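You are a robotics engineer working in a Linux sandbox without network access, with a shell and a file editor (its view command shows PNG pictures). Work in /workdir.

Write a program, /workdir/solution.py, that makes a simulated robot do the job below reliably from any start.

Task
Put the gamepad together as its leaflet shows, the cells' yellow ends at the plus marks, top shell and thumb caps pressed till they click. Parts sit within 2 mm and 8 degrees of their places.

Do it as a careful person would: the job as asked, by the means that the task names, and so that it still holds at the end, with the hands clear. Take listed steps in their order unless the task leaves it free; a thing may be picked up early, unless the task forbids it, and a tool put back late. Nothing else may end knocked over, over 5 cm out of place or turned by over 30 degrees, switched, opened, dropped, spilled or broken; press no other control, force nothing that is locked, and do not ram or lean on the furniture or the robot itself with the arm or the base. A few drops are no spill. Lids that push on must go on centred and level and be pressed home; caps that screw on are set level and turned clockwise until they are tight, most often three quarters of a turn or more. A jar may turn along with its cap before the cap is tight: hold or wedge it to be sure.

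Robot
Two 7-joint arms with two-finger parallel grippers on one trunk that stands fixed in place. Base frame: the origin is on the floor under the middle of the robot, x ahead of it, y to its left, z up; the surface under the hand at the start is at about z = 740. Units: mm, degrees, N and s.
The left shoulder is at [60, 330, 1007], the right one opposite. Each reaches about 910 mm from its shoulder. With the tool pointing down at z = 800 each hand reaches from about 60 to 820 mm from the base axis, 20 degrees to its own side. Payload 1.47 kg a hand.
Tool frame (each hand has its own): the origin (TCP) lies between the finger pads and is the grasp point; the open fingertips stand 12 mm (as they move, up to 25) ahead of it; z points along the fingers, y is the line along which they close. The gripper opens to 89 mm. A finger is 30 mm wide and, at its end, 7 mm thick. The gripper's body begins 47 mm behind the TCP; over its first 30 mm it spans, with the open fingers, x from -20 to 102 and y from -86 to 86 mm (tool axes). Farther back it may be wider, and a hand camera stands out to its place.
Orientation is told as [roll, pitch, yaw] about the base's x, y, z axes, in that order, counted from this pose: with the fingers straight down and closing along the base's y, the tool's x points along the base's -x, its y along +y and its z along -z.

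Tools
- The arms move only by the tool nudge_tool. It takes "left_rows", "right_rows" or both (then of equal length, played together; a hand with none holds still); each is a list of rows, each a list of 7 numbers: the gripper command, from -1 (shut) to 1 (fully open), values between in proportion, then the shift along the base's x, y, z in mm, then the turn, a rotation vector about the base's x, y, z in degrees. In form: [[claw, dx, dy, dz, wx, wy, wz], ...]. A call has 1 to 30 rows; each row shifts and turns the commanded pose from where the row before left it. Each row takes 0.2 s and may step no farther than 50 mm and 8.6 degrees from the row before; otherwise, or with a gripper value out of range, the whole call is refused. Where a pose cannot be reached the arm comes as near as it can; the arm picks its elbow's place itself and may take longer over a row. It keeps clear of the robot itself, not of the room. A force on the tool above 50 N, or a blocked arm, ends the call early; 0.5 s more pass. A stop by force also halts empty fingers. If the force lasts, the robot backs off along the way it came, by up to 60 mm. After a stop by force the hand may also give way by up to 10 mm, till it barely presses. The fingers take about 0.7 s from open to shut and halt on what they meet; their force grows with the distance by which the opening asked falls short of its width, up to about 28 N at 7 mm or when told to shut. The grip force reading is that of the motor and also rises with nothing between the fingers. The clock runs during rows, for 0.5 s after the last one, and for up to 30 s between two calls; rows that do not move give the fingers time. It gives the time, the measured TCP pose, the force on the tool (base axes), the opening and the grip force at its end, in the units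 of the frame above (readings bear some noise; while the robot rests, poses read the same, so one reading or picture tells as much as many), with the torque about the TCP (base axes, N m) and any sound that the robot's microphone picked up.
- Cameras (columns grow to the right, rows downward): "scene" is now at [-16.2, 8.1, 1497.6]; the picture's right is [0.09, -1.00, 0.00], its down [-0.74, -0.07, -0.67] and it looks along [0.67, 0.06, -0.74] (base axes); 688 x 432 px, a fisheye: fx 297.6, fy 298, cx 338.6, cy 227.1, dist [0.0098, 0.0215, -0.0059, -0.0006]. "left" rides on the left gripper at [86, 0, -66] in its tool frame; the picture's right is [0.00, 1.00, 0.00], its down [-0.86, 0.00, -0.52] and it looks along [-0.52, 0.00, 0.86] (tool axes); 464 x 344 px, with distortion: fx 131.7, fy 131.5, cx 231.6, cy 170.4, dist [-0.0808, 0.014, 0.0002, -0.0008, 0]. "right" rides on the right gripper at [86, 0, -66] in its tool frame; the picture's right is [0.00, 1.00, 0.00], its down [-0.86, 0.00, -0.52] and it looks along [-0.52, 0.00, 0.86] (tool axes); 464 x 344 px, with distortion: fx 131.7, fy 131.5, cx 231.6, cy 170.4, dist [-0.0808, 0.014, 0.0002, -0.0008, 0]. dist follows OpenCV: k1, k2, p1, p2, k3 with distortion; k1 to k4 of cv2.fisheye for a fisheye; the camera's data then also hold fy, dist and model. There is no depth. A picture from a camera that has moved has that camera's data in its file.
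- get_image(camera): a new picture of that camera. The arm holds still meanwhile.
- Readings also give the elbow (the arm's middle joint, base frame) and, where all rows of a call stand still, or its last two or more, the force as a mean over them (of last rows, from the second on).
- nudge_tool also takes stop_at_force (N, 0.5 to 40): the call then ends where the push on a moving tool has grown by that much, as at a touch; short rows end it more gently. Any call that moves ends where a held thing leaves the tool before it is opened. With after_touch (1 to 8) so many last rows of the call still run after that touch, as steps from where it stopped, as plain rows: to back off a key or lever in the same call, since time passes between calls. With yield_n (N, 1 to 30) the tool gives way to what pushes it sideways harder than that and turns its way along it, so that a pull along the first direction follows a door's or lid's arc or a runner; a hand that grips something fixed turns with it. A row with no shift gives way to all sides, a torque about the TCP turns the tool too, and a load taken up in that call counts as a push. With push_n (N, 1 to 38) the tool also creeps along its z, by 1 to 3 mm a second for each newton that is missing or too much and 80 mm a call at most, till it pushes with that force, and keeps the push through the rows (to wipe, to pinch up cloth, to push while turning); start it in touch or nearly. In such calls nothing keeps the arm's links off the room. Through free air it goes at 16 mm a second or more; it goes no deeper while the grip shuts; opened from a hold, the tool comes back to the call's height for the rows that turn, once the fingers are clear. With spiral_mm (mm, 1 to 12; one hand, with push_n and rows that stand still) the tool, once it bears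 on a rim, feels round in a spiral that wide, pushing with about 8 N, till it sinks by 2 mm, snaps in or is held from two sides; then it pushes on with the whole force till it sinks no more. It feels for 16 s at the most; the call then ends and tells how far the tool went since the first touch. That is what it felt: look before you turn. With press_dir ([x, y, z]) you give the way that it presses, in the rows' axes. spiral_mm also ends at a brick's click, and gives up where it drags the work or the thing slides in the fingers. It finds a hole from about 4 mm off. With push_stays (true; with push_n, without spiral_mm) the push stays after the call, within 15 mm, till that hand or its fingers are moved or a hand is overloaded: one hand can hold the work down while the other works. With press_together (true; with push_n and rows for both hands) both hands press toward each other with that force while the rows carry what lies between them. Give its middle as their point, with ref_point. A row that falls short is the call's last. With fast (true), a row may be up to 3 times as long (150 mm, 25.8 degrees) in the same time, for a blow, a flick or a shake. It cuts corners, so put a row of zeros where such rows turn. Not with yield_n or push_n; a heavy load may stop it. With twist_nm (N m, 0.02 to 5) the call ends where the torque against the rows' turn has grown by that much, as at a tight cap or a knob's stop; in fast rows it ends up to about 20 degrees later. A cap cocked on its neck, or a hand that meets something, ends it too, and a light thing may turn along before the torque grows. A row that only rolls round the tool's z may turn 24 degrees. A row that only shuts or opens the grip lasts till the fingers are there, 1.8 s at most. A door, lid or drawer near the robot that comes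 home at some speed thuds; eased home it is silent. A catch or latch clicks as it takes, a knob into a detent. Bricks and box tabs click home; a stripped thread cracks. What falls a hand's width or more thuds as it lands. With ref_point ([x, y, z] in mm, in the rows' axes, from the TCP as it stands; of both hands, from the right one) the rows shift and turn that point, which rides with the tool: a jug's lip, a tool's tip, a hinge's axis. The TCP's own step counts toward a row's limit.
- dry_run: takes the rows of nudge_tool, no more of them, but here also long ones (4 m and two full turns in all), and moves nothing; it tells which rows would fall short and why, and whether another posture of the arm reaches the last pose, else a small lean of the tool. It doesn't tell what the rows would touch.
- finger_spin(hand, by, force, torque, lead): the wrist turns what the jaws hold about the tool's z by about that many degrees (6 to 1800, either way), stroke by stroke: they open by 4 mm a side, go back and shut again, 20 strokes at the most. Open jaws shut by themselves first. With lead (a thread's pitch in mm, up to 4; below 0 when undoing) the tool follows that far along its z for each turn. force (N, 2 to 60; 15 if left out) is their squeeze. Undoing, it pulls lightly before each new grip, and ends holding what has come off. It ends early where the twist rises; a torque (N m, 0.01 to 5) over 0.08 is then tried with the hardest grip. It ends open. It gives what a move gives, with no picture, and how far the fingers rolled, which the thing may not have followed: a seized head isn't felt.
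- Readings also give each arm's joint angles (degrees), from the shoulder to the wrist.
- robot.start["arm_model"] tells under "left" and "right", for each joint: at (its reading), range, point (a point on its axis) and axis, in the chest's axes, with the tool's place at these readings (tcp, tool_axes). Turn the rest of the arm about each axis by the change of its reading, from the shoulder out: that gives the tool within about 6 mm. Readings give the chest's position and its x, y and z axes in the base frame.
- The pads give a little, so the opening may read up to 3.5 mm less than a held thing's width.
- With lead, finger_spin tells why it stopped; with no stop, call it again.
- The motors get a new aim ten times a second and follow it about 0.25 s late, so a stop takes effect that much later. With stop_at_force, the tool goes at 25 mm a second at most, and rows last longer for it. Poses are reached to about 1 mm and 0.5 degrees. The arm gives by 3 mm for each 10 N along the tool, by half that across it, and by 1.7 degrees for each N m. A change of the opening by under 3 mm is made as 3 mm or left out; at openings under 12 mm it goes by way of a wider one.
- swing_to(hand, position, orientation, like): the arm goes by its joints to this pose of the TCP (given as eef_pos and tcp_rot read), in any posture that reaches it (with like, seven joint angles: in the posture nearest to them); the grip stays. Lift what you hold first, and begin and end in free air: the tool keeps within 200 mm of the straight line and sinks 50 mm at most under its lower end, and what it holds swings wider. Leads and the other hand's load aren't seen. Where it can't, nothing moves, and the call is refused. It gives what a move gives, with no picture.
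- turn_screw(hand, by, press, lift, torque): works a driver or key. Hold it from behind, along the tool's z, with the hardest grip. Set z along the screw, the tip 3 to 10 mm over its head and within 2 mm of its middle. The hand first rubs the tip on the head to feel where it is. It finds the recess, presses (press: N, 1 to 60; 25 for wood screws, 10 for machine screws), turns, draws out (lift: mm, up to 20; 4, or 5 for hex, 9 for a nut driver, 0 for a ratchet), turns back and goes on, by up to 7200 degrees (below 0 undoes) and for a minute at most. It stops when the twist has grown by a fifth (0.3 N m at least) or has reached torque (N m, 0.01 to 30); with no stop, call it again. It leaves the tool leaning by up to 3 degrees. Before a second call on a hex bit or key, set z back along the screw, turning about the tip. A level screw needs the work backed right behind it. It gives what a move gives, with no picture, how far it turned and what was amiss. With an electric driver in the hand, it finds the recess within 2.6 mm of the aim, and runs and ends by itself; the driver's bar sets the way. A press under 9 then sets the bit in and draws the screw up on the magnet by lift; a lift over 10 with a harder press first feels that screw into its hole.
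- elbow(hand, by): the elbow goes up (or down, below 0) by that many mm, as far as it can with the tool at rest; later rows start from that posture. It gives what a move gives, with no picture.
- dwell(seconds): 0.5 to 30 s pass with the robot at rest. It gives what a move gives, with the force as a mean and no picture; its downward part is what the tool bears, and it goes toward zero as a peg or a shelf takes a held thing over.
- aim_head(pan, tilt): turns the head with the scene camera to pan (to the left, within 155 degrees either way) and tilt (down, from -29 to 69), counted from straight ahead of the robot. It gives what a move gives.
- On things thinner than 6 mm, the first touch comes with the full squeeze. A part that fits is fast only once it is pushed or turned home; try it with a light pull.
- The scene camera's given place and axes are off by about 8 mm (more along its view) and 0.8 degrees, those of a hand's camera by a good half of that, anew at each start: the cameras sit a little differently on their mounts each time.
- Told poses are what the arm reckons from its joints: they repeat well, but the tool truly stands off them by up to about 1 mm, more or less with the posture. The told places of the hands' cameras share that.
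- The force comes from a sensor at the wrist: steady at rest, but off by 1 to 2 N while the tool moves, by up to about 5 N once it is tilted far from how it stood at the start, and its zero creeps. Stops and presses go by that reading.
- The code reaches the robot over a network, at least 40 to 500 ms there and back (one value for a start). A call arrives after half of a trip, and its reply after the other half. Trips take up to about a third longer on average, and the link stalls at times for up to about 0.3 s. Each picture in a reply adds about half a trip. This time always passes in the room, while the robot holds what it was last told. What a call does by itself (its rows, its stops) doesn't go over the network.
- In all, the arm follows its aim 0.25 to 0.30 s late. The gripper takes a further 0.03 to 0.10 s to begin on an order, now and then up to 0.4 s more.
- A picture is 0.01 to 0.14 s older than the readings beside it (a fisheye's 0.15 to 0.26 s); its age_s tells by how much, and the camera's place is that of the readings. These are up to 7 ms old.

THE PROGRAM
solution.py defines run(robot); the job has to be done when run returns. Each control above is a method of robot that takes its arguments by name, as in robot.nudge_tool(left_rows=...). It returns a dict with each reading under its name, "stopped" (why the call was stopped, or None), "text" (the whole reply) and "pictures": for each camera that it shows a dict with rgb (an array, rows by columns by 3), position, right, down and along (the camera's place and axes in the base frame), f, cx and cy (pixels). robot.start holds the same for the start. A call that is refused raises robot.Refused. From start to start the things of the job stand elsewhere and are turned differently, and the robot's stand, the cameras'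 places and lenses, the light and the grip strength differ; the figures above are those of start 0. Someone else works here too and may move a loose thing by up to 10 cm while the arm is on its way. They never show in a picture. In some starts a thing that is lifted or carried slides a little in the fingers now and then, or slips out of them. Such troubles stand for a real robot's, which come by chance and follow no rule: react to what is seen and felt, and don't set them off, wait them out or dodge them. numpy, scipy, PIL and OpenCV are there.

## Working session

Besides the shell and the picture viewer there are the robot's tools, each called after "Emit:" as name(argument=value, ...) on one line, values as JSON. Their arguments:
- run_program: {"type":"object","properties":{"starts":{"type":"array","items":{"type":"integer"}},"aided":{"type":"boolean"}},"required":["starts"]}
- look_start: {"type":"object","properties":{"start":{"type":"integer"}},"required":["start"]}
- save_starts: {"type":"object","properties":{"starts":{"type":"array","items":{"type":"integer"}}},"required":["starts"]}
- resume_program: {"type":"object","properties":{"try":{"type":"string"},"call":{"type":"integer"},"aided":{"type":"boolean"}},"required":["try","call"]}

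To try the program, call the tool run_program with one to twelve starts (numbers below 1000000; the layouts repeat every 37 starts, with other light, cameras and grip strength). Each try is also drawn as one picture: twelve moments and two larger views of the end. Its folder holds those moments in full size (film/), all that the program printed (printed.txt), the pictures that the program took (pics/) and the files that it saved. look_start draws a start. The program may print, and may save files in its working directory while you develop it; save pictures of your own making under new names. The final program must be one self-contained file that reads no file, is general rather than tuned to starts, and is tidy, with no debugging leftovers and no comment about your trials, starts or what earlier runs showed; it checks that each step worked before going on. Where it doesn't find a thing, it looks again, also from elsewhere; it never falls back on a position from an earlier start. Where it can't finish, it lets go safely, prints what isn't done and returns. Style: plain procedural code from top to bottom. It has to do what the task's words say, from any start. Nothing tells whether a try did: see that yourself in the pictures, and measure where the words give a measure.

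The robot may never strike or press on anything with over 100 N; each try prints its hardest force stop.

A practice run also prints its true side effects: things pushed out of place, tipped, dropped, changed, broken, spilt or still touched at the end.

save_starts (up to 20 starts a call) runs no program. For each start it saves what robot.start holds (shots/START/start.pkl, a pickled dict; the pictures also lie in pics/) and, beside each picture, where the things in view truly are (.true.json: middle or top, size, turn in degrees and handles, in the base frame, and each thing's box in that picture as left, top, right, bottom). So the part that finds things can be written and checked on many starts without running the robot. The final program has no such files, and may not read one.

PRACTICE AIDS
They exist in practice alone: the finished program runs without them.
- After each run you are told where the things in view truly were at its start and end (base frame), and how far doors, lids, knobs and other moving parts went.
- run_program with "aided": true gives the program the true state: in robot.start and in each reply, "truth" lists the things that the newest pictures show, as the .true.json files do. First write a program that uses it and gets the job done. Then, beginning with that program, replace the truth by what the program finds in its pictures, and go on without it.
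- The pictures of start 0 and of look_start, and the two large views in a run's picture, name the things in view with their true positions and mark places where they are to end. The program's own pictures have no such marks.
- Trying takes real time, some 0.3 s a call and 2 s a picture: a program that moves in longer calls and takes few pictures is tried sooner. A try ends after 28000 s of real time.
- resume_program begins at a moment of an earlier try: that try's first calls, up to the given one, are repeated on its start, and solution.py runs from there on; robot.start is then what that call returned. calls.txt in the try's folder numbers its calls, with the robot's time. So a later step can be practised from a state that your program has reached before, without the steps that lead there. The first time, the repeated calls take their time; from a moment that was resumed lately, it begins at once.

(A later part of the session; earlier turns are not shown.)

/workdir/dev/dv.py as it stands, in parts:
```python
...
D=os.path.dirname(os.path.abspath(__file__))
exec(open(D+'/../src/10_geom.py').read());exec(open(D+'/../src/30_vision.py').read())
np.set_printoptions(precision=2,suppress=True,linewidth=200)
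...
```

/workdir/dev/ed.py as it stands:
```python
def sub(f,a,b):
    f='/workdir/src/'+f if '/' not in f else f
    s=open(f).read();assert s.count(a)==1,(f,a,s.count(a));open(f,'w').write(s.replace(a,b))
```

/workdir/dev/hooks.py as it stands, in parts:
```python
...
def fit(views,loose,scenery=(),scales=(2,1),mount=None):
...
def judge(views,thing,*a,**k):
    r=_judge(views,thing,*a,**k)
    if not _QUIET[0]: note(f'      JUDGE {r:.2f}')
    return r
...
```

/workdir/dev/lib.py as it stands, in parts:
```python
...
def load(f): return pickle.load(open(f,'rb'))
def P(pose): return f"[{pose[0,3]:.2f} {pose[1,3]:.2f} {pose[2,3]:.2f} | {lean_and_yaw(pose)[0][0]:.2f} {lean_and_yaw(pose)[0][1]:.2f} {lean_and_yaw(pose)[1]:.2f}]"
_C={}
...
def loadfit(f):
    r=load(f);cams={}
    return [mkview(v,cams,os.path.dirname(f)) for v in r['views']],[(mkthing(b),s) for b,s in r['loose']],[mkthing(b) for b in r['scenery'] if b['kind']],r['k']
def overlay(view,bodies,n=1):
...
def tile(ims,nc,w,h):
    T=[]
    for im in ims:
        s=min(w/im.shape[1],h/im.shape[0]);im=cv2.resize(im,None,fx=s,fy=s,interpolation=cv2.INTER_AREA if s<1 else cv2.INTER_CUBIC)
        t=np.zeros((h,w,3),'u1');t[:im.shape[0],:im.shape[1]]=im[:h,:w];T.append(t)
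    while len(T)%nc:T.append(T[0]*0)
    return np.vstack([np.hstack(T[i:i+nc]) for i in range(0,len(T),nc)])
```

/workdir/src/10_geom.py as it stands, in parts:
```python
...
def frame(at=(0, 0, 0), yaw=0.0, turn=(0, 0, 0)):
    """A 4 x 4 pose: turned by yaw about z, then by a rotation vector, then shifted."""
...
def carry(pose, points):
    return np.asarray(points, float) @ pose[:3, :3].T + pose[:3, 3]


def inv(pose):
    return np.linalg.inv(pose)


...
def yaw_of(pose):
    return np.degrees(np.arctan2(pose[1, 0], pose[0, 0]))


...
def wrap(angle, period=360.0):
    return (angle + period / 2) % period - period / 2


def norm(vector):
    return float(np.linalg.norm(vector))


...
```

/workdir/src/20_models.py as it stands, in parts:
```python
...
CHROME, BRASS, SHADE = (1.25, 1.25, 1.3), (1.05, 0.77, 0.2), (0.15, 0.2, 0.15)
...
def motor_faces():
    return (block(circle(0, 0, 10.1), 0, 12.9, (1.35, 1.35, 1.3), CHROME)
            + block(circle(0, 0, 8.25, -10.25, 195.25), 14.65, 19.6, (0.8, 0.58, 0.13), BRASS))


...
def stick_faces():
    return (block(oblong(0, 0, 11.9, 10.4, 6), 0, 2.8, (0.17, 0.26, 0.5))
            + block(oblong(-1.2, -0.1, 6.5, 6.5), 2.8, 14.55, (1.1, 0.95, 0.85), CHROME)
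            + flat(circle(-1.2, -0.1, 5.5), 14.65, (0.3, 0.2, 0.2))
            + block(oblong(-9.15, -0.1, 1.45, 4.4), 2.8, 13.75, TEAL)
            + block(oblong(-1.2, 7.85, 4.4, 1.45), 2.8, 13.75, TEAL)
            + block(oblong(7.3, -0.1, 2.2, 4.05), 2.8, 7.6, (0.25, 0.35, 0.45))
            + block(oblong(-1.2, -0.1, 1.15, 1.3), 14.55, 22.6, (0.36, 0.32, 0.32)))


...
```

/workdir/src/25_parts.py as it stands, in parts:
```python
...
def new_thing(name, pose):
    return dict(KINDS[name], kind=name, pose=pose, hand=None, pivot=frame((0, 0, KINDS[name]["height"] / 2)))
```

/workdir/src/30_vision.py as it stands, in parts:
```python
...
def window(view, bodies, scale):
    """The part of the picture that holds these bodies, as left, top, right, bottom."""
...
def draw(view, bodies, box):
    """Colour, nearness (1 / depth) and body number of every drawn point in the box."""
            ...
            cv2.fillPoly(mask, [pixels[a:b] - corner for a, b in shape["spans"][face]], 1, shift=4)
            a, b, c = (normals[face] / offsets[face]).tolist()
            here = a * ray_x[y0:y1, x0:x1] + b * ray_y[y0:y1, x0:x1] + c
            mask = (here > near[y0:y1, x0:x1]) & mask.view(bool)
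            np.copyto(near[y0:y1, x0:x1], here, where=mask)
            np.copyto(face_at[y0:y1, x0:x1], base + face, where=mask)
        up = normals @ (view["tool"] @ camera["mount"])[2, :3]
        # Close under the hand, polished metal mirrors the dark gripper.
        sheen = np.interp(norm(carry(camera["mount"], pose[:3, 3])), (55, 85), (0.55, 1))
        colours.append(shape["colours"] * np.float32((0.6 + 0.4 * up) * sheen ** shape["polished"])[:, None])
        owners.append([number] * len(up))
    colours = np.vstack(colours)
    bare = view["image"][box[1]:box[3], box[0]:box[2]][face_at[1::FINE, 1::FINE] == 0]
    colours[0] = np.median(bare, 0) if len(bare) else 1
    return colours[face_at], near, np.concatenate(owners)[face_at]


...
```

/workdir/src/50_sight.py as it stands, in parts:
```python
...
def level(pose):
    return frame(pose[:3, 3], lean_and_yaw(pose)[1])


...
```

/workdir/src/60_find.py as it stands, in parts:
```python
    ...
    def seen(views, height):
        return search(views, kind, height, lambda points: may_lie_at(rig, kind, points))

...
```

Emit:
run_program(starts=[41,50,54,62], aided=true)

```text
start 41: the program ran to its end; ended at 210 s after 110 calls; force stops 0; side effects: none; picture: runs/024_start41/film.png
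truly, at the start (base frame, mm): rumble motor middle [717.0, 201.0, 754.0], turned -89.0 degrees; battery cell middle [649.0, 175.0, 749.0], turned -89.0 degrees; rumble motor middle [718.0, 149.0, 754.0], turned -89.0 degrees; battery cell middle [609.0, 174.0, 749.0], turned -89.0 degrees; speaker middle [684.0, 175.0, 749.0], turned -89.0 degrees; gamepad board middle [808.0, 189.0, 755.0], turned -80.0 degrees; plug-in stick module middle [706.0, -165.0, 756.0], turned -88.0 degrees; plug-in stick module middle [707.0, -219.0, 756.0], turned -88.0 degrees; direction pad middle [584.0, -169.0, 754.0], turned -88.0 degrees; button pad middle [586.0, -223.0, 755.0], turned -88.0 degrees; menu key strip middle [645.0, -194.0, 754.0], turned -88.0 degrees; top shell middle [768.0, -18.0, 751.0], turned -87.0 degrees; red thumb cap middle [770.0, -165.0, 751.0], turned -88.0 degrees; green plug middle [591.0, -325.0, 746.0], turned -180.0 degrees; yellow plug middle [634.0, -325.0, 746.0], turned -180.0 degrees; red plug middle [677.0, -325.0, 746.0], turned -180.0 degrees
truly, at the end (base frame, mm): rumble motor middle [717.0, 201.0, 754.0], turned -89.0 degrees; battery cell middle [649.0, 175.0, 749.0], turned -89.0 degrees; rumble motor middle [689.0, 161.0, 754.0], turned -95.0 degrees; battery cell middle [609.0, 174.0, 749.0], turned -89.0 degrees; gamepad board middle [808.0, 189.0, 755.0], turned -80.0 degrees; plug-in stick module middle [706.0, -165.0, 756.0], turned -88.0 degrees; plug-in stick module middle [707.0, -219.0, 756.0], turned -88.0 degrees; direction pad middle [584.0, -169.0, 754.0], turned -88.0 degrees; button pad middle [586.0, -223.0, 755.0], turned -88.0 degrees; menu key strip middle [645.0, -194.0, 754.0], turned -88.0 degrees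; top shell middle [768.0, -18.0, 751.0], turned -87.0 degrees; red thumb cap middle [771.0, -217.0, 751.0], turned -88.0 degrees; green plug middle [591.0, -325.0, 746.0], turned -180.0 degrees; yellow plug middle [634.0, -325.0, 746.0], turned -180.0 degrees; red plug middle [677.0, -325.0, 746.0], turned -180.0 degrees; inner parts tray middle [662.0, 175.0, 744.0], turned -89.0 degrees
Not put in: left motor, right motor, left cell, right cell, board, left stick, right stick, direction pad, menu strip, button pad, top shell, left cap, right cap

start 50: the program ran to its end; ended at 197 s after 108 calls; force stops 0; side effects: none; picture: runs/024_start50/film.png
truly, at the start (base frame, mm): rumble motor middle [671.0, 193.0, 754.0], turned -108.0 degrees; battery cell middle [598.0, 189.0, 749.0], turned -108.0 degrees; rumble motor middle [655.0, 143.0, 754.0], turned -108.0 degrees; battery cell middle [560.0, 201.0, 749.0], turned -108.0 degrees; gamepad board middle [771.0, 153.0, 755.0], turned -113.0 degrees; plug-in stick module middle [650.0, -180.0, 756.0], turned -92.0 degrees; plug-in stick module middle [649.0, -234.0, 756.0], turned -92.0 degrees; direction pad middle [528.0, -176.0, 754.0], turned -92.0 degrees; button pad middle [527.0, -230.0, 755.0], turned -92.0 degrees; menu key strip middle [588.0, -205.0, 754.0], turned -92.0 degrees; top shell middle [737.0, -31.0, 751.0], turned 12.0 degrees; green plug middle [541.0, -325.0, 746.0], turned -180.0 degrees; yellow plug middle [584.0, -325.0, 746.0], turned -180.0 degrees; keys tray middle [622.0, -206.0, 744.0], turned -92.0 degrees; red plug middle [627.0, -325.0, 746.0], turned -180.0 degrees; inner parts tray middle [609.0, 185.0, 744.0], turned -108.0 degrees
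truly, at the end (base frame, mm): rumble motor middle [671.0, 193.0, 754.0], turned -108.0 degrees; battery cell middle [598.0, 189.0, 749.0], turned -108.0 degrees; rumble motor middle [655.0, 143.0, 754.0], turned -108.0 degrees; battery cell middle [560.0, 201.0, 749.0], turned -108.0 degrees; gamepad board middle [771.0, 153.0, 755.0], turned -113.0 degrees; plug-in stick module middle [650.0, -180.0, 756.0], turned -92.0 degrees; plug-in stick module middle [649.0, -234.0, 756.0], turned -92.0 degrees; direction pad middle [528.0, -176.0, 754.0], turned -92.0 degrees; button pad middle [527.0, -230.0, 755.0], turned -92.0 degrees; menu key strip middle [588.0, -205.0, 754.0], turned -92.0 degrees; top shell middle [737.0, -31.0, 751.0], turned 12.0 degrees; red thumb cap middle [714.0, -183.0, 751.0], turned -92.0 degrees; red thumb cap middle [713.0, -235.0, 751.0], turned -92.0 degrees; green plug middle [541.0, -325.0, 746.0], turned -180.0 degrees; yellow plug middle [584.0, -325.0, 746.0], turned -180.0 degrees; red plug middle [627.0, -325.0, 746.0], turned -180.0 degrees
Not put in: left motor, right motor, left cell, right cell, board, left stick, right stick, direction pad, menu strip, button pad, top shell, left cap, right cap

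start 54: the program ran to its end; ended at 197 s after 104 calls; force stops 0; side effects: none; picture: runs/024_start54/film.png
truly, at the start (base frame, mm): rumble motor middle [601.0, 306.0, 754.0], turned -93.0 degrees; battery cell middle [531.0, 284.0, 749.0], turned -93.0 degrees; rumble motor middle [598.0, 254.0, 754.0], turned -93.0 degrees; battery cell middle [491.0, 286.0, 749.0], turned -93.0 degrees; speaker middle [565.0, 282.0, 749.0], turned -93.0 degrees; gamepad board middle [707.0, 245.0, 755.0], turned -82.0 degrees; plug-in stick module middle [652.0, -85.0, 756.0], turned -99.0 degrees; plug-in stick module middle [643.0, -139.0, 756.0], turned -99.0 degrees; direction pad middle [531.0, -67.0, 754.0], turned -99.0 degrees; button pad middle [523.0, -120.0, 755.0], turned -99.0 degrees; menu key strip middle [586.0, -102.0, 754.0], turned -99.0 degrees; top shell middle [698.0, 82.0, 751.0], turned -89.0 degrees; red thumb cap middle [715.0, -96.0, 751.0], turned -99.0 degrees; red thumb cap middle [707.0, -147.0, 751.0], turned -99.0 degrees; inner parts tray middle [543.0, 283.0, 744.0], turned -93.0 degrees; lower shell middle [530.0, 80.0, 758.0], turned -90.0 degrees
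truly, at the end (base frame, mm): rumble motor middle [601.0, 306.0, 754.0], turned -93.0 degrees; battery cell middle [531.0, 284.0, 749.0], turned -93.0 degrees; rumble motor middle [598.0, 254.0, 754.0], turned -93.0 degrees; battery cell middle [491.0, 286.0, 749.0], turned -93.0 degrees; gamepad board middle [707.0, 245.0, 755.0], turned -82.0 degrees; direction pad middle [531.0, -67.0, 754.0], turned -99.0 degrees; button pad middle [523.0, -120.0, 755.0], turned -99.0 degrees; top shell middle [698.0, 82.0, 751.0], turned -89.0 degrees; red thumb cap middle [707.0, -147.0, 751.0], turned -99.0 degrees; green plug middle [491.0, -225.0, 746.0], turned 180.0 degrees; inner parts tray middle [543.0, 283.0, 744.0], turned -93.0 degrees; yellow plug middle [534.0, -225.0, 746.0], turned 180.0 degrees; red plug middle [577.0, -225.0, 746.0], turned 180.0 degrees; blue plug middle [620.0, -225.0, 746.0], turned 180.0 degrees; lower shell middle [530.0, 80.0, 758.0], turned -90.0 degrees; board rest middle [706.0, 246.0, 746.0], turned -82.0 degrees
Not put in: left motor, right motor, left cell, right cell, board, left stick, right stick, direction pad, menu strip, button pad, top shell, left cap, right cap

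start 62: the program ran to its end; ended at 220 s after 114 calls; force stops 0; side effects: none; picture: runs/024_start62/film.png
truly, at the start (base frame, mm): rumble motor middle [694.0, 120.0, 754.0], turned -95.0 degrees; battery cell middle [624.0, 100.0, 749.0], turned -95.0 degrees; rumble motor middle [690.0, 68.0, 754.0], turned -95.0 degrees; battery cell middle [584.0, 103.0, 749.0], turned -95.0 degrees; speaker middle [658.0, 97.0, 749.0], turned -95.0 degrees; gamepad board middle [783.0, 55.0, 755.0], turned -99.0 degrees; plug-in stick module middle [714.0, -266.0, 756.0], turned -89.0 degrees; plug-in stick module middle [715.0, -320.0, 756.0], turned -89.0 degrees; direction pad middle [592.0, -268.0, 754.0], turned -89.0 degrees; button pad middle [593.0, -322.0, 755.0], turned -89.0 degrees; menu key strip middle [653.0, -294.0, 754.0], turned -89.0 degrees; top shell middle [781.0, -111.0, 751.0], turned -91.0 degrees; red thumb cap middle [778.0, -265.0, 751.0], turned -89.0 degrees; red thumb cap middle [779.0, -317.0, 751.0], turned -89.0 degrees; green plug middle [591.0, -425.0, 746.0], turned -180.0 degrees; yellow plug middle [634.0, -425.0, 746.0], turned -180.0 degrees
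truly, at the end (base frame, mm): rumble motor middle [694.0, 120.0, 754.0], turned -95.0 degrees; battery cell middle [624.0, 100.0, 749.0], turned -95.0 degrees; rumble motor middle [690.0, 68.0, 754.0], turned -95.0 degrees; battery cell middle [584.0, 103.0, 749.0], turned -95.0 degrees; gamepad board middle [783.0, 55.0, 755.0], turned -99.0 degrees; plug-in stick module middle [714.0, -266.0, 756.0], turned -89.0 degrees; plug-in stick module middle [715.0, -320.0, 756.0], turned -89.0 degrees; direction pad middle [592.0, -268.0, 754.0], turned -89.0 degrees; button pad middle [593.0, -322.0, 755.0], turned -89.0 degrees; menu key strip middle [653.0, -294.0, 754.0], turned -89.0 degrees; top shell middle [781.0, -111.0, 751.0], turned -91.0 degrees; red thumb cap middle [778.0, -265.0, 751.0], turned -89.0 degrees; red thumb cap middle [779.0, -317.0, 751.0], turned -89.0 degrees; green plug middle [591.0, -425.0, 746.0], turned -180.0 degrees; yellow plug middle [634.0, -425.0, 746.0], turned -180.0 degrees; red plug middle [677.0, -425.0, 746.0], turned -180.0 degrees
Not put in: left motor, right motor, left cell, right cell, board, left stick, right stick, direction pad, menu strip, button pad, top shell, left cap, right cap
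```

```bash
cd /workdir/runs && cut -c1-170 024_start54/log.txt | head -50
```

```text
   SEARCH lower shell [4, 6, 8, 11, 13, 15] [537.8 78.2 748.0 | 0.0 0.0 -90.1] 2.01
   SEARCH lower shell [17] [534.4 80.6 748.0 | 0.0 0.0 -90.3] 1.55
   fit001 0.83 lower shell [530.7 80.0 748.0 | 0.2 -0.3 -90.2] d[0.7, -3.7, -0.0, 0.3, 0.2, 0.1] fixture [530.9 80.0 748.0 | 0.1 -0.2 -90.2] d[0.7, -3.5, 0.0, 0.2, 0.1, 0
  c30 [489.1 80.2 772.4 | -0.1 -0.0 -90.0] F[0.1, -0.3, 1.1] w0.0 {'stop_at_force': 3} stopped in row 7 (right hand): touch
  c31 [489.1 80.2 772.3 | 0.0 0.0 -90.0] F[-0.4, -0.6, 2.7] w0.0 {'push_n': 3} 
   fit002 0.81 lower shell [530.7 79.9 748.0 | 0.2 -0.3 -90.1] d[0.0, -0.1, -0.0, 0.0, -0.1, 0.0] fixture [530.8 80.0 748.0 | 0.1 0.2 -90.1] d[-0.0, -0.1, 0.0, -0.4, -0.0
   fit003 0.83 lower shell [530.6 80.2 748.0 | -0.0 -0.4 -89.9] d[-0.2, -0.1, 0.0, 0.4, -0.0, 0.2] fixture [530.9 79.9 748.0 | 0.2 -0.2 -89.9] d[0.1, 0.0, 0.0, 0.2, 0.2, 
  c45 [488.8 79.8 772.3 | 0.0 -0.2 90.1] F[0.0, -0.2, 0.1] w0.0 {'stop_at_force': 3} stopped in row 8 (left hand): touch
  c46 [489.0 80.3 772.3 | -0.1 -0.2 90.1] F[-0.4, -1.5, 2.5] w0.0 {'push_n': 3} 
   fit004 0.81 lower shell [530.6 80.2 748.0 | -0.1 -0.5 -90.0] d[0.0, -0.1, -0.0, 0.1, -0.0, -0.0] fixture [530.7 80.0 748.0 | 0.1 0.2 -89.9] d[-0.1, -0.1, 0.0, -0.4, -0
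STEP speaker call 47 t 99.4 real 155
   SEARCH speaker [4, 6, 8, 11, 13, 15] [565.0 282.6 744.0 | 0.0 0.0 0.0] 1.89
   SEARCH speaker [49] [565.3 282.0 744.0 | 0.0 0.0 0.0] 1.83
   fit005 0.81 speaker [565.3 282.0 744.0 | 0.0 0.0 -90.0] d[0.0, -0.0, 0.0, 0.0, 0.0, 0.0]
      JUDGE 1.40
   fit006 0.81 speaker [565.2 282.0 744.0 | 0.0 0.0 -90.0] d[0.0, -0.0, 0.0, 0.0, 0.0, 0.0]
      JUDGE 1.41
   fit007 0.88 speaker [565.3 282.0 744.0 | 0.0 0.0 -90.0] d[-0.0, 0.0, -0.0, 0.0, 0.0, 0.0]
      JUDGE 1.81
   fit008 0.75 speaker [565.2 282.0 744.0 | 0.0 0.0 -90.0] d[0.0, -0.0, -0.0, 0.0, 0.0, 0.0]
      JUDGE 1.30
  c52 [567.0 282.0 782.5 | -0.2 0.1 -180.0] F[-0.2, 0.1, 0.1] w28.5 {'stop_at_force': 5} 
  c53 [567.2 281.9 770.0 | -0.2 0.1 -180.0] F[-0.1, 0.0, -0.1] w28.5 {'stop_at_force': 5} 
  c54 [567.2 281.9 770.3 | -0.2 0.1 -180.0] F[0.0, 0.1, 0.0] w17.6  
   fit009 0.82 lower shell [530.3 80.2 748.4 | 0.0 0.0 -90.0] d[-0.1, -0.3, 0.4, -0.0, 0.0, -0.0]
   fit010 0.42 speaker held [2.1 0.0 -25.3 | -0.3 -0.7 90.0] d[0.2, 0.0, 0.9, -0.1, -0.8, -0.0]
      JUDGE 0.29
  c59 [533.7 80.3 782.4 | -0.2 -0.8 180.0] F[-0.1, 0.1, -0.1] w17.6 {'stop_at_force': 3} 
   TOUCH [-0.1 -0.1] 6.0 6.6
   SEATED True True left
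  c60 [533.8 80.3 782.6 | -0.3 -0.8 180.0] F[-0.2, 0.1, -0.1] w21.8  
   fit011 0.75 speaker [532.3 80.2 752.1 | 0.7 1.0 -90.0] d[0.1, 0.4, 1.1, -1.0, 0.7, 0.0]
      JUDGE 1.31
  c66 [534.3 79.5 785.1 | 0.0 0.1 90.0] F[-0.1, 0.0, 0.2] w0.0 {'stop_at_force': 3} stopped in row 12 (left hand): touch
   PROBE 0.2
STEP left motor call 67 t 135.5 real 212
   SEARCH motor [4, 6, 8, 11, 13, 15] [601.6 307.0 744.0 | 0.0 0.0 -88.9] 2.05
   SEARCH motor [69] [600.9 306.6 744.0 | 0.0 0.0 -92.6] 1.98
   fit012 0.41 motor [600.9 306.8 741.0 | 0.0 0.0 -94.3] d[-0.2, -0.1, -3.0, 0.0, 0.0, -1.7]
      JUDGE 1.04
   fit013 0.39 motor [600.8 307.0 740.0 | 0.0 0.0 -93.7] d[-0.1, -0.0, 0.0, 0.0, 0.0, 0.6]
      JUDGE 0.98
   fit014 0.68 motor [600.8 307.0 740.0 | 0.0 0.0 -93.7] d[-0.0, -0.0, 0.0, 0.0, 0.0, 0.0]
      JUDGE 2.18
   fit015 0.10 motor [601.0 307.0 740.0 | 0.0 0.0 -93.7] d[-0.0, 0.2, 0.0, 0.0, 0.0, 0.0]
      JUDGE 0.24
   SEATED False False left
  c72 [600.2 306.8 798.9 | -0.2 0.0 87.6] F[0.0, -0.2, 0.2] w35.5  
   SEARCH motor [75] [600.8 306.3 744.0 | 0.0 0.0 -93.4] 2.13
   fit016 0.45 motor [600.8 306.7 740.3 | 0.0 0.0 -94.1] d[-0.3, -0.0, -3.7, 0.0, 0.0, -0.7]
```

```bash
cd /workdir/dev && export OMP_NUM_THREADS=1 OPENBLAS_NUM_THREADS=1 && cat > vm.py <<'E'
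from lib import *
import lib
ims=[]
for run in sorted(glob.glob('/workdir/runs/024*')):
    lib._C.clear()
    for f in sorted(glob.glob(run+'/fit*.pkl')):
        r=load(f);b,sp=r['loose'][0]
        if b['kind']!='motor' or sp[2]!=4: continue
        V,L,S,k=loadfit(f);th=L[0][0];fit(V[:1],[(th,(2,2,0,0,0,5))])
        v=V[1];box=window(v,[th],1);col,_,_=draw(v,[th]+v['fingers'],box)
        g=lambda x:(255*np.clip(x/1.1,0,1)**.8).astype('u1')[::-1,::-1,::-1].copy()
        im=v['image'][box[1]:box[3],box[0]:box[2]]
        ims+=[g(cv2.resize(im,None,fx=3,fy=3,interpolation=cv2.INTER_CUBIC)),g(cv2.GaussianBlur(col,(0,0),2))]
        print(norm(carry(inv(v['tool']),th['pose'][:3,3])),np.round(im[::-1,::-1][4::3,im.shape[1]//2-6,1],2))
        break
cv2.imwrite('a.png',tile(ims,4,300,330))
E
python3 vm.py
```

```text
54.688685879795706 [0.63 0.57 0.54 0.34 0.27 0.26 0.27 0.32 0.36 0.33 0.35 0.39]
54.86694018688609 [0.54 0.56 0.52 0.51 0.34 0.33 0.3  0.33 0.42 0.41 0.42 0.48 0.53]
54.76773802028096 [0.39 0.53 0.44 0.25 0.24 0.24 0.28 0.48 0.44 0.37 0.45 0.49]
54.716898352082914 [0.31 0.55 0.53 0.26 0.28 0.28 0.29 0.39 0.4  0.31 0.37 0.43 0.47]
```

View /workdir/dev/a.png

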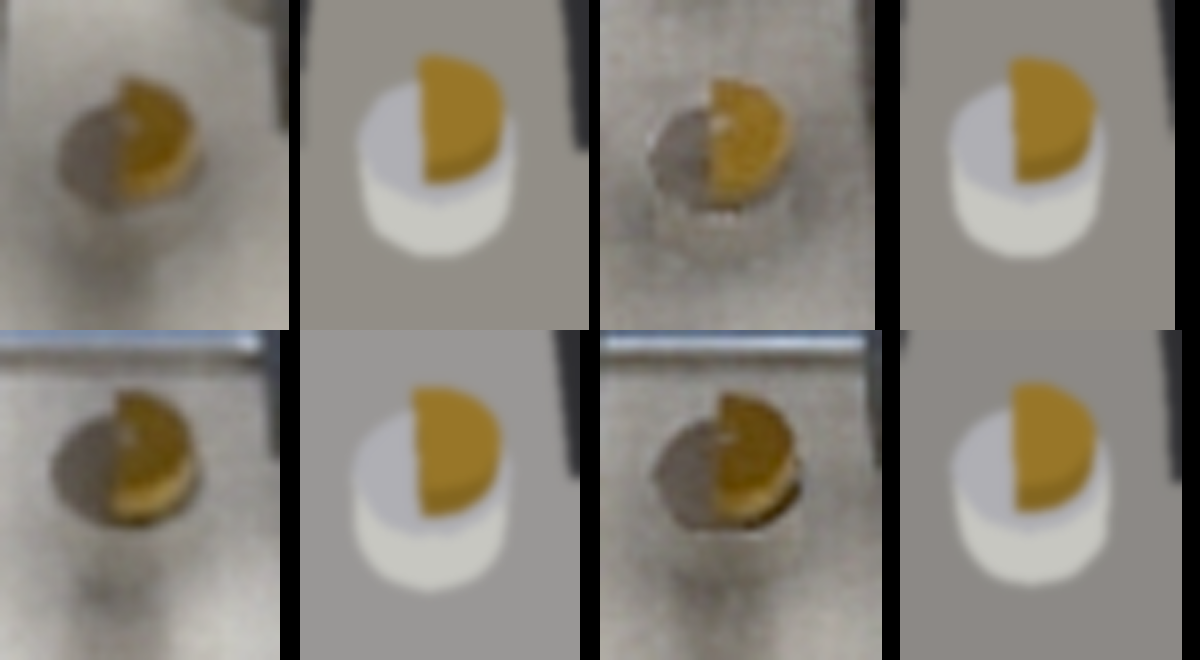

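```bash
cd /workdir/dev && export OMP_NUM_THREADS=1 OPENBLAS_NUM_THREADS=1 && python3 - <<'E'
from ed import sub
sub('20_models.py','0, 12.9, (1.35, 1.35, 1.3), CHROME)','0, 12.9, (0.8, 0.78, 0.72), CHROME)')
sub('30_vision.py','(55, 85), (0.55, 1))','(62, 85), (0.27, 1))')
sub('20_models.py','2.8, 14.55, (1.1, 0.95, 0.85), CHROME)','2.8, 14.55, (0.85, 0.75, 0.68), CHROME)')
E
cat > tm.py <<'E'
# pick fits of a kind against truth: nadir only, oblique only, both with loose z
from lib import *
import lib
NAMES={'speaker':'speaker','motor':'rumble motor','cell':'battery cell','board':'gamepad board','stick module':'plug-in stick module','direction pad':'direction pad','menu strip':'menu key strip','button pad':'button pad','top shell':'top shell','thumb cap':'red thumb cap'}
kd=sys.argv[1];A=[];ims=[]
for run in [r for a in sys.argv[2:] for r in sorted(glob.glob(f'/workdir/runs/{a}*'))]:
    lib._C.clear();seen=[]
    for f in sorted(glob.glob(run+'/fit*.pkl')):
        r=load(f);b,sp=r['loose'][0]
        if b['kind']!=kd or b['hand'] or len(r['views'])!=2 or sp[2]==1: continue
        V,L,S,k=loadfit(f);t=min([t for t in V[0]['truth'] if t['name']==NAMES[kd]],key=lambda t:norm(t['centre'][:2]-b['pose'][:2,3]))
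        if t['centre'] in seen or t['foot_top_z'][0]>753 or t['tilt']>2: continue
        seen.append(t['centre']);row=[];p0=frame((*t['centre'][:2],t['foot_top_z'][0]),t['yaw'])
        for views,z in ((V[:1],0),(V[1:],0),(V,4)):
            th=new_thing(kd,p0.copy());j=judge(views,th,(3,3,z,0,0,8));e=inv(level(V[1]['tool']))[:3,:3]@(th['pose'][:3,3]-p0[:3,3])
            row+=[*e[:2+bool(z)],wrap(yaw_of(th['pose'])-t['yaw']),j]
        A.append(row)
A=np.array(A);print(kd,len(A),'nadir dx dy dyaw j | oblique dx dy dyaw j | both dx dy dz dyaw j');print(' mean',A.mean(0).round(1));print(' sd  ',A.std(0).round(1));print(' min ',A.min(0).round(1));print(' max ',A.max(0).round(1))
E
python3 tm.py motor 020 024 & python3 tm.py "stick module" 020; wait
```

```text
stick module 12 nadir dx dy dyaw j | oblique dx dy dyaw j | both dx dy dz dyaw j
 mean [ 0.2  0.1  0.3  1.4  1.2 -0.1 -0.3  1.4 -0.1  0.1  1.8  0.2  1.4]
 sd   [0.6 0.4 0.4 0.1 0.7 0.6 0.5 0.1 0.6 0.4 0.6 0.4 0.1]
 min  [-0.7 -0.6 -0.5  1.2  0.3 -0.9 -1.3  1.3 -1.3 -0.6  1.  -0.6  1.3]
 max  [1.5 0.8 0.9 1.6 3.  1.3 0.3 1.6 1.  0.9 2.7 0.9 1.6]
motor 19 nadir dx dy dyaw j | oblique dx dy dyaw j | both dx dy dz dyaw j
 mean [ 0.4 -0.1 -1.7  2.1  0.7  0.1 -3.6  2.1  0.6 -0.  -2.2 -2.2  2. ]
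 sd   [0.5 0.4 3.5 0.3 3.1 0.5 1.8 0.9 0.5 0.4 2.2 2.6 0.7]
 min  [-1.  -1.3 -9.9  1.2 -4.4 -0.5 -5.9  0.4 -0.4 -1.  -6.2 -8.4  0.5]
 max  [1.3 0.6 2.6 2.7 9.2 1.7 0.4 2.9 1.6 0.7 0.  0.2 2.7]
```

```bash
cd /workdir/dev && export OMP_NUM_THREADS=1 OPENBLAS_NUM_THREADS=1 && cat > vm.py <<'E'
from lib import *
import lib
ims=[]
for run in sorted(glob.glob('/workdir/runs/024*')+glob.glob('/workdir/runs/020*')):
    lib._C.clear()
    for f in sorted(glob.glob(run+'/fit*.pkl')):
        r=load(f);b,sp=r['loose'][0]
        if b['kind']!='motor' or b['hand'] or len(r['views'])!=2 or sp[2]==1: continue
        V,L,S,k=loadfit(f);t=min([t for t in V[0]['truth'] if 'motor' in t['name']],key=lambda t:norm(t['centre'][:2]-b['pose'][:2,3]))
        th=new_thing('motor',frame((*t['centre'][:2],744),t['yaw']));o=[overlay(v,[th]) for v in V]
        ims+=[o[0][0],o[0][1],o[1][0],o[1][1]];p0=th['pose'];judge(V[1:],th,(3,3,0,0,0,8));print(run[-8:],P(inv(level(V[1]['tool']))@th['pose']@inv(p0)@level(V[1]['tool'])),P(V[1]['tool']))
        break
cv2.imwrite('a.png',tile(ims,8,170,170))
E
python3 vm.py
```

```text
_start13 [0.12 -0.02 0.00 | 0.00 0.00 -5.69] [670.90 193.00 794.10 | -0.04 0.22 74.40]
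_start17 [-0.14 0.53 0.00 | 0.00 0.00 -2.87] [600.30 306.90 793.95 | -0.00 -0.10 89.70]
_start21 [0.03 -0.13 0.00 | 0.00 0.00 -1.88] [723.10 237.60 794.08 | -0.20 0.10 88.60]
_start25 [0.34 -0.41 0.00 | 0.00 0.00 -5.12] [694.10 120.10 794.40 | -0.00 0.10 92.20]
_start30 [0.08 0.22 0.00 | 0.00 0.00 -5.88] [637.20 319.20 793.90 | 0.00 0.00 88.00]
0_start4 [1.24 -0.09 0.00 | 0.00 0.00 -5.11] [717.60 203.00 793.27 | -0.30 0.09 92.50]
_start41 [-4.42 -0.44 0.00 | 0.00 0.00 -3.71] [689.90 160.30 798.69 | 0.11 0.09 84.50]
_start50 [-3.35 0.28 0.00 | 0.00 0.00 -3.15] [655.20 143.70 798.87 | -0.32 -0.00 72.00]
_start54 [0.31 0.52 0.00 | 0.00 0.00 -3.25] [600.00 306.70 798.76 | -0.20 0.01 87.60]
_start62 [-0.55 -0.31 0.00 | 0.00 0.00 -5.03] [695.30 119.80 798.70 | -0.08 0.31 85.80]
```

View /workdir/dev/a.png

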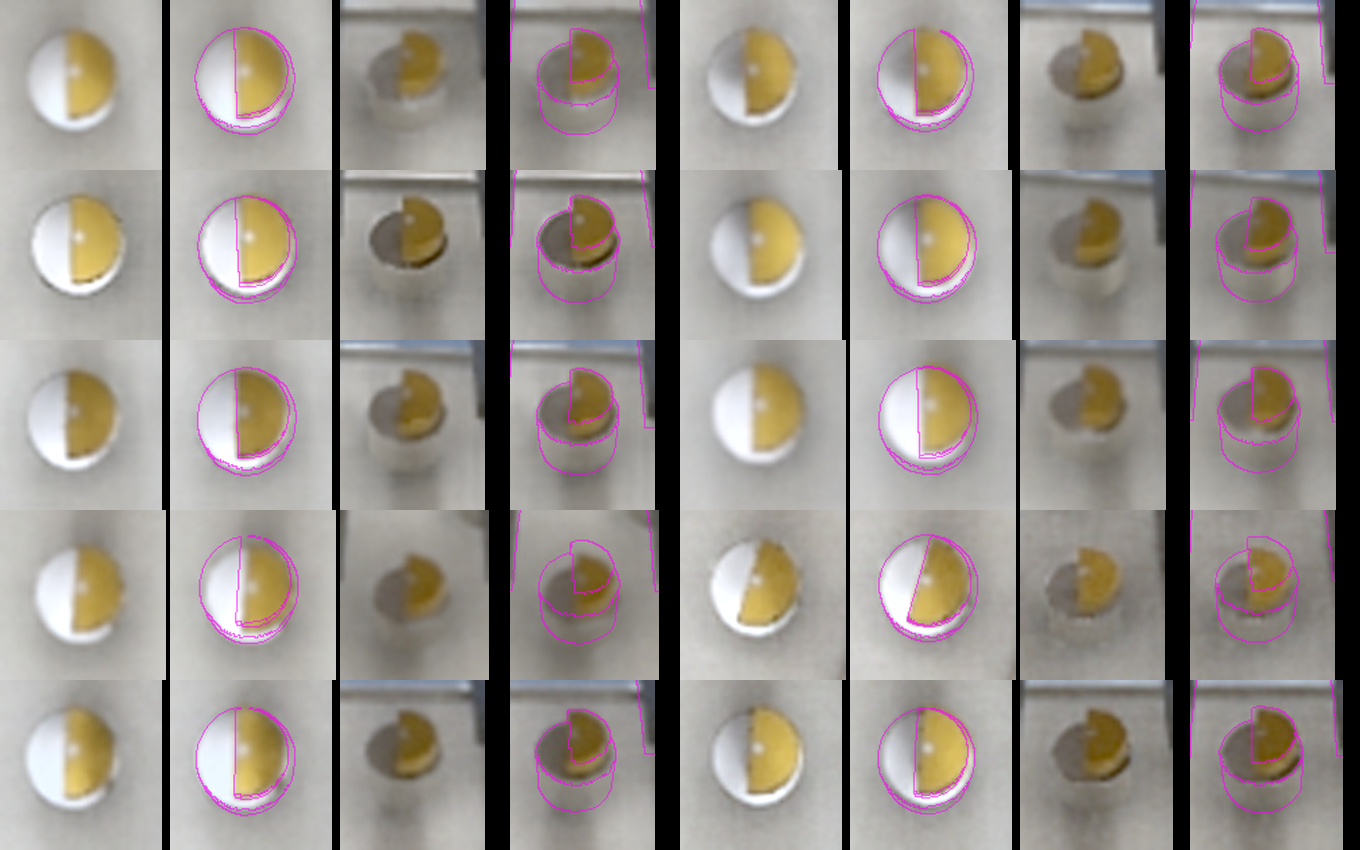

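```bash
cd /workdir/runs && for s in 41 50 62; do echo $s; grep -E "fit00[1-5]|c(30|31|32|45|46|47) |fit009|fit01[12]|SEARCH" 024_start$s/log.txt | head -18 | cut -c1-135; done
```

```text
41
   SEARCH lower shell [4, 6, 8, 11, 13, 15] [628.1 -19.9 748.0 | 0.0 0.0 -89.7] 1.6
   SEARCH lower shell [18] none
   SEARCH lower shell [20] [628.1 -18.8 744.0 | 0.0 0.0 -90.0] 1.79
   SEARCH lower shell [22] [628.3 -18.7 744.0 | 0.0 0.0 -90.0] 1.64
   fit001 0.83 lower shell [629.9 -19.3 744.0 | -0.1 -0.3 -89.9] d[0.6, 1.5, 0.0, 0.3, -0.1, 0.2] fixture [630.2 -19.3 744.0 | -0.0 -0.
   fit002 0.82 lower shell [629.8 -19.4 744.0 | -0.1 -0.3 -89.8] d[0.1, -0.0, -0.0, 0.0, 0.0, 0.1] fixture [630.0 -19.3 744.0 | -0.0 0.
   fit003 0.82 lower shell [630.7 -20.2 744.0 | 0.0 -0.2 -89.9] d[0.8, 0.8, 0.0, 0.2, 0.0, -0.2] fixture [630.9 -20.3 744.0 | 0.1 -0.4 
   fit004 0.81 lower shell [630.6 -20.2 744.0 | -0.0 -0.4 -90.0] d[-0.0, -0.1, -0.0, 0.2, -0.0, -0.1] fixture [630.8 -20.2 744.0 | 0.0 
   SEARCH speaker [4, 6, 8, 11, 13, 15] [684.1 175.6 744.0 | 0.0 0.0 0.0] 1.91
   SEARCH speaker [53] [684.0 174.2 744.0 | 0.0 0.0 0.0] 1.62
   fit005 0.84 speaker [684.0 174.6 740.8 | 0.0 0.0 -90.0] d[-0.4, -0.1, -3.2, 0.0, 0.0, 0.0]
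   fit009 0.79 lower shell [630.2 -20.3 744.2 | 0.0 0.1 -90.0] d[0.1, -0.4, 0.2, -0.1, 0.0, -0.0]
   fit011 0.72 speaker [631.5 -20.0 747.9 | -0.3 0.5 -90.0] d[-0.2, -0.3, 0.9, -0.5, -0.3, 0.0]
   SEARCH motor [4, 6, 8, 11, 13, 15] [718.9 148.8 744.0 | 0.0 0.0 -95.0] 2.82
   SEARCH motor [73] [691.1 159.8 744.0 | 0.0 0.0 -93.9] 1.93
   SEARCH motor [75] [690.3 160.3 744.0 | 0.0 0.0 -95.7] 2.11
   fit012 0.33 motor [690.0 160.8 737.8 | 0.0 0.0 -95.8] d[-0.5, -0.3, -6.2, 0.0, 0.0, -0.1]
   SEARCH motor [81] [690.1 160.4 744.0 | 0.0 0.0 -96.1] 2.27
50
   SEARCH lower shell [4, 6, 8, 11, 13, 15] [584.0 -19.5 748.0 | 0.0 0.0 -89.9] 2.02
   SEARCH lower shell [18] [577.0 -25.4 748.0 | 0.0 0.0 -90.4] 0.78
   SEARCH lower shell [20] [578.3 -24.3 744.0 | 0.0 0.0 -90.2] 1.78
   SEARCH lower shell [22] [578.4 -24.3 744.0 | 0.0 0.0 -90.2] 1.72
   fit001 0.84 lower shell [580.3 -20.1 744.0 | -0.0 -0.4 -89.7] d[-4.3, 1.9, 0.0, 0.4, -0.0, 0.5] fixture [580.6 -20.1 744.0 | -0.1 -0
   fit002 0.80 lower shell [580.3 -20.1 744.0 | -0.1 -0.2 -89.8] d[0.0, -0.0, -0.0, -0.2, -0.0, -0.1] fixture [580.4 -20.0 744.0 | -0.2
   fit003 0.82 lower shell [580.3 -19.9 744.0 | -0.0 -0.3 -89.8] d[-0.2, -0.0, 0.0, 0.3, -0.0, -0.0] fixture [580.5 -20.2 744.0 | 0.2 -
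   fit004 0.78 lower shell [580.2 -19.9 744.0 | -0.0 -0.3 -89.8] d[0.0, -0.1, -0.0, -0.0, 0.0, 0.0] fixture [580.4 -20.1 744.0 | 0.1 0.
   SEARCH speaker [4, 6, 8, 11, 13, 15] [629.4 178.8 744.0 | 0.0 0.0 0.0] 1.9
   SEARCH speaker [53] [630.2 177.9 744.0 | 0.0 0.0 0.0] 1.74
   fit005 0.83 speaker [630.2 178.3 740.7 | 0.0 0.0 -89.8] d[-0.4, 0.0, -3.3, 0.0, 0.0, 0.0]
   fit009 0.79 lower shell [580.4 -20.4 744.5 | -0.1 0.1 -89.6] d[0.4, 0.2, 0.5, -0.1, -0.1, 0.1]
   fit011 0.71 speaker [581.4 -19.6 748.0 | -0.1 0.6 -89.6] d[-0.8, -0.6, 1.0, -0.6, -0.1, -0.0]
   SEARCH motor [4, 6, 8, 11, 13, 15] [655.1 143.8 744.0 | 0.0 0.0 -102.8] 2.2
   SEARCH motor [73] [655.1 143.4 744.0 | 0.0 0.0 -108.1] 1.9
   fit012 0.35 motor [654.9 143.9 737.5 | 0.0 0.0 -109.6] d[-0.4, -0.4, -6.5, 0.0, 0.0, -1.5]
   SEARCH motor [79] [655.3 143.3 744.0 | 0.0 0.0 -107.5] 2.03
   SEARCH motor [85] [654.9 143.5 744.0 | 0.0 0.0 -107.2] 1.95
62
   SEARCH lower shell [4, 6, 8, 11, 13, 15] [628.4 -124.2 748.0 | 0.0 0.0 -90.4] 1.99
   SEARCH lower shell [18] [622.8 -124.6 748.0 | 0.0 0.0 -89.6] 1.07
   fit001 0.83 lower shell [630.0 -120.3 748.0 | -0.0 -0.5 -89.9] d[-4.3, 7.2, 0.0, 0.5, -0.0, -0.3] fixture [630.4 -120.4 748.0 | -0.0
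  c30 [588.7 -120.8 771.7 | 0.0 0.2 -90.2] F[0.3, -0.4, 0.3] w0.0 {'stop_at_force': 3} stopped in row 7 (right hand): touch
  c31 [588.8 -120.8 771.7 | 0.0 0.2 -90.2] F[-0.5, -0.7, 2.4] w0.0 {'push_n': 3} 
   fit002 0.82 lower shell [630.1 -120.3 748.0 | 0.0 -0.4 -89.8] d[0.0, 0.0, 0.0, -0.1, 0.0, 0.1] fixture [630.3 -120.3 748.0 | -0.1 0.
   fit003 0.81 lower shell [630.8 -119.7 748.0 | -0.1 -0.5 -89.8] d[-0.6, 0.7, 0.0, 0.5, -0.1, 0.0] fixture [631.0 -119.8 748.0 | 0.1 -
  c45 [588.7 -120.4 772.5 | -0.1 0.1 90.0] F[-0.3, -0.3, 0.2] w0.0 {'stop_at_force': 3} stopped in row 8 (left hand): touch
  c46 [588.9 -120.6 772.4 | -0.1 0.1 90.0] F[-1.3, 0.6, 3.1] w0.0 {'push_n': 3} 
   fit004 0.77 lower shell [630.7 -119.7 748.0 | -0.2 -0.4 -89.8] d[-0.0, -0.1, -0.0, -0.1, -0.1, 0.0] fixture [630.9 -119.8 748.0 | -0
   SEARCH speaker [4, 6, 8, 11, 13, 15] [657.6 96.7 744.0 | 0.0 0.0 0.0] 1.91
   SEARCH speaker [49] [658.3 97.4 744.0 | 0.0 0.0 0.0] 1.79
   fit005 0.77 speaker [658.3 97.3 744.4 | 0.0 0.0 -89.8] d[0.0, 0.0, 0.4, 0.0, 0.0, 0.0]
   fit009 0.81 lower shell [630.5 -119.9 747.9 | -0.2 0.1 -89.8] d[0.2, -0.3, -0.2, -0.1, -0.2, 0.0]
   fit011 0.69 speaker [632.0 -119.6 751.3 | 0.3 1.0 -89.8] d[-0.3, -0.0, 0.3, -1.0, 0.3, -0.0]
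   SEARCH motor [4, 6, 8, 11, 13, 15] [694.7 120.5 744.0 | 0.0 0.0 -90.8] 2.38
   SEARCH motor [71] [694.3 121.0 744.0 | 0.0 0.0 -94.1] 1.63
   fit012 0.27 motor [694.4 121.5 737.9 | 0.0 0.0 -97.6] d[-0.5, 0.0, -6.1, 0.0, 0.0, -3.5]
```

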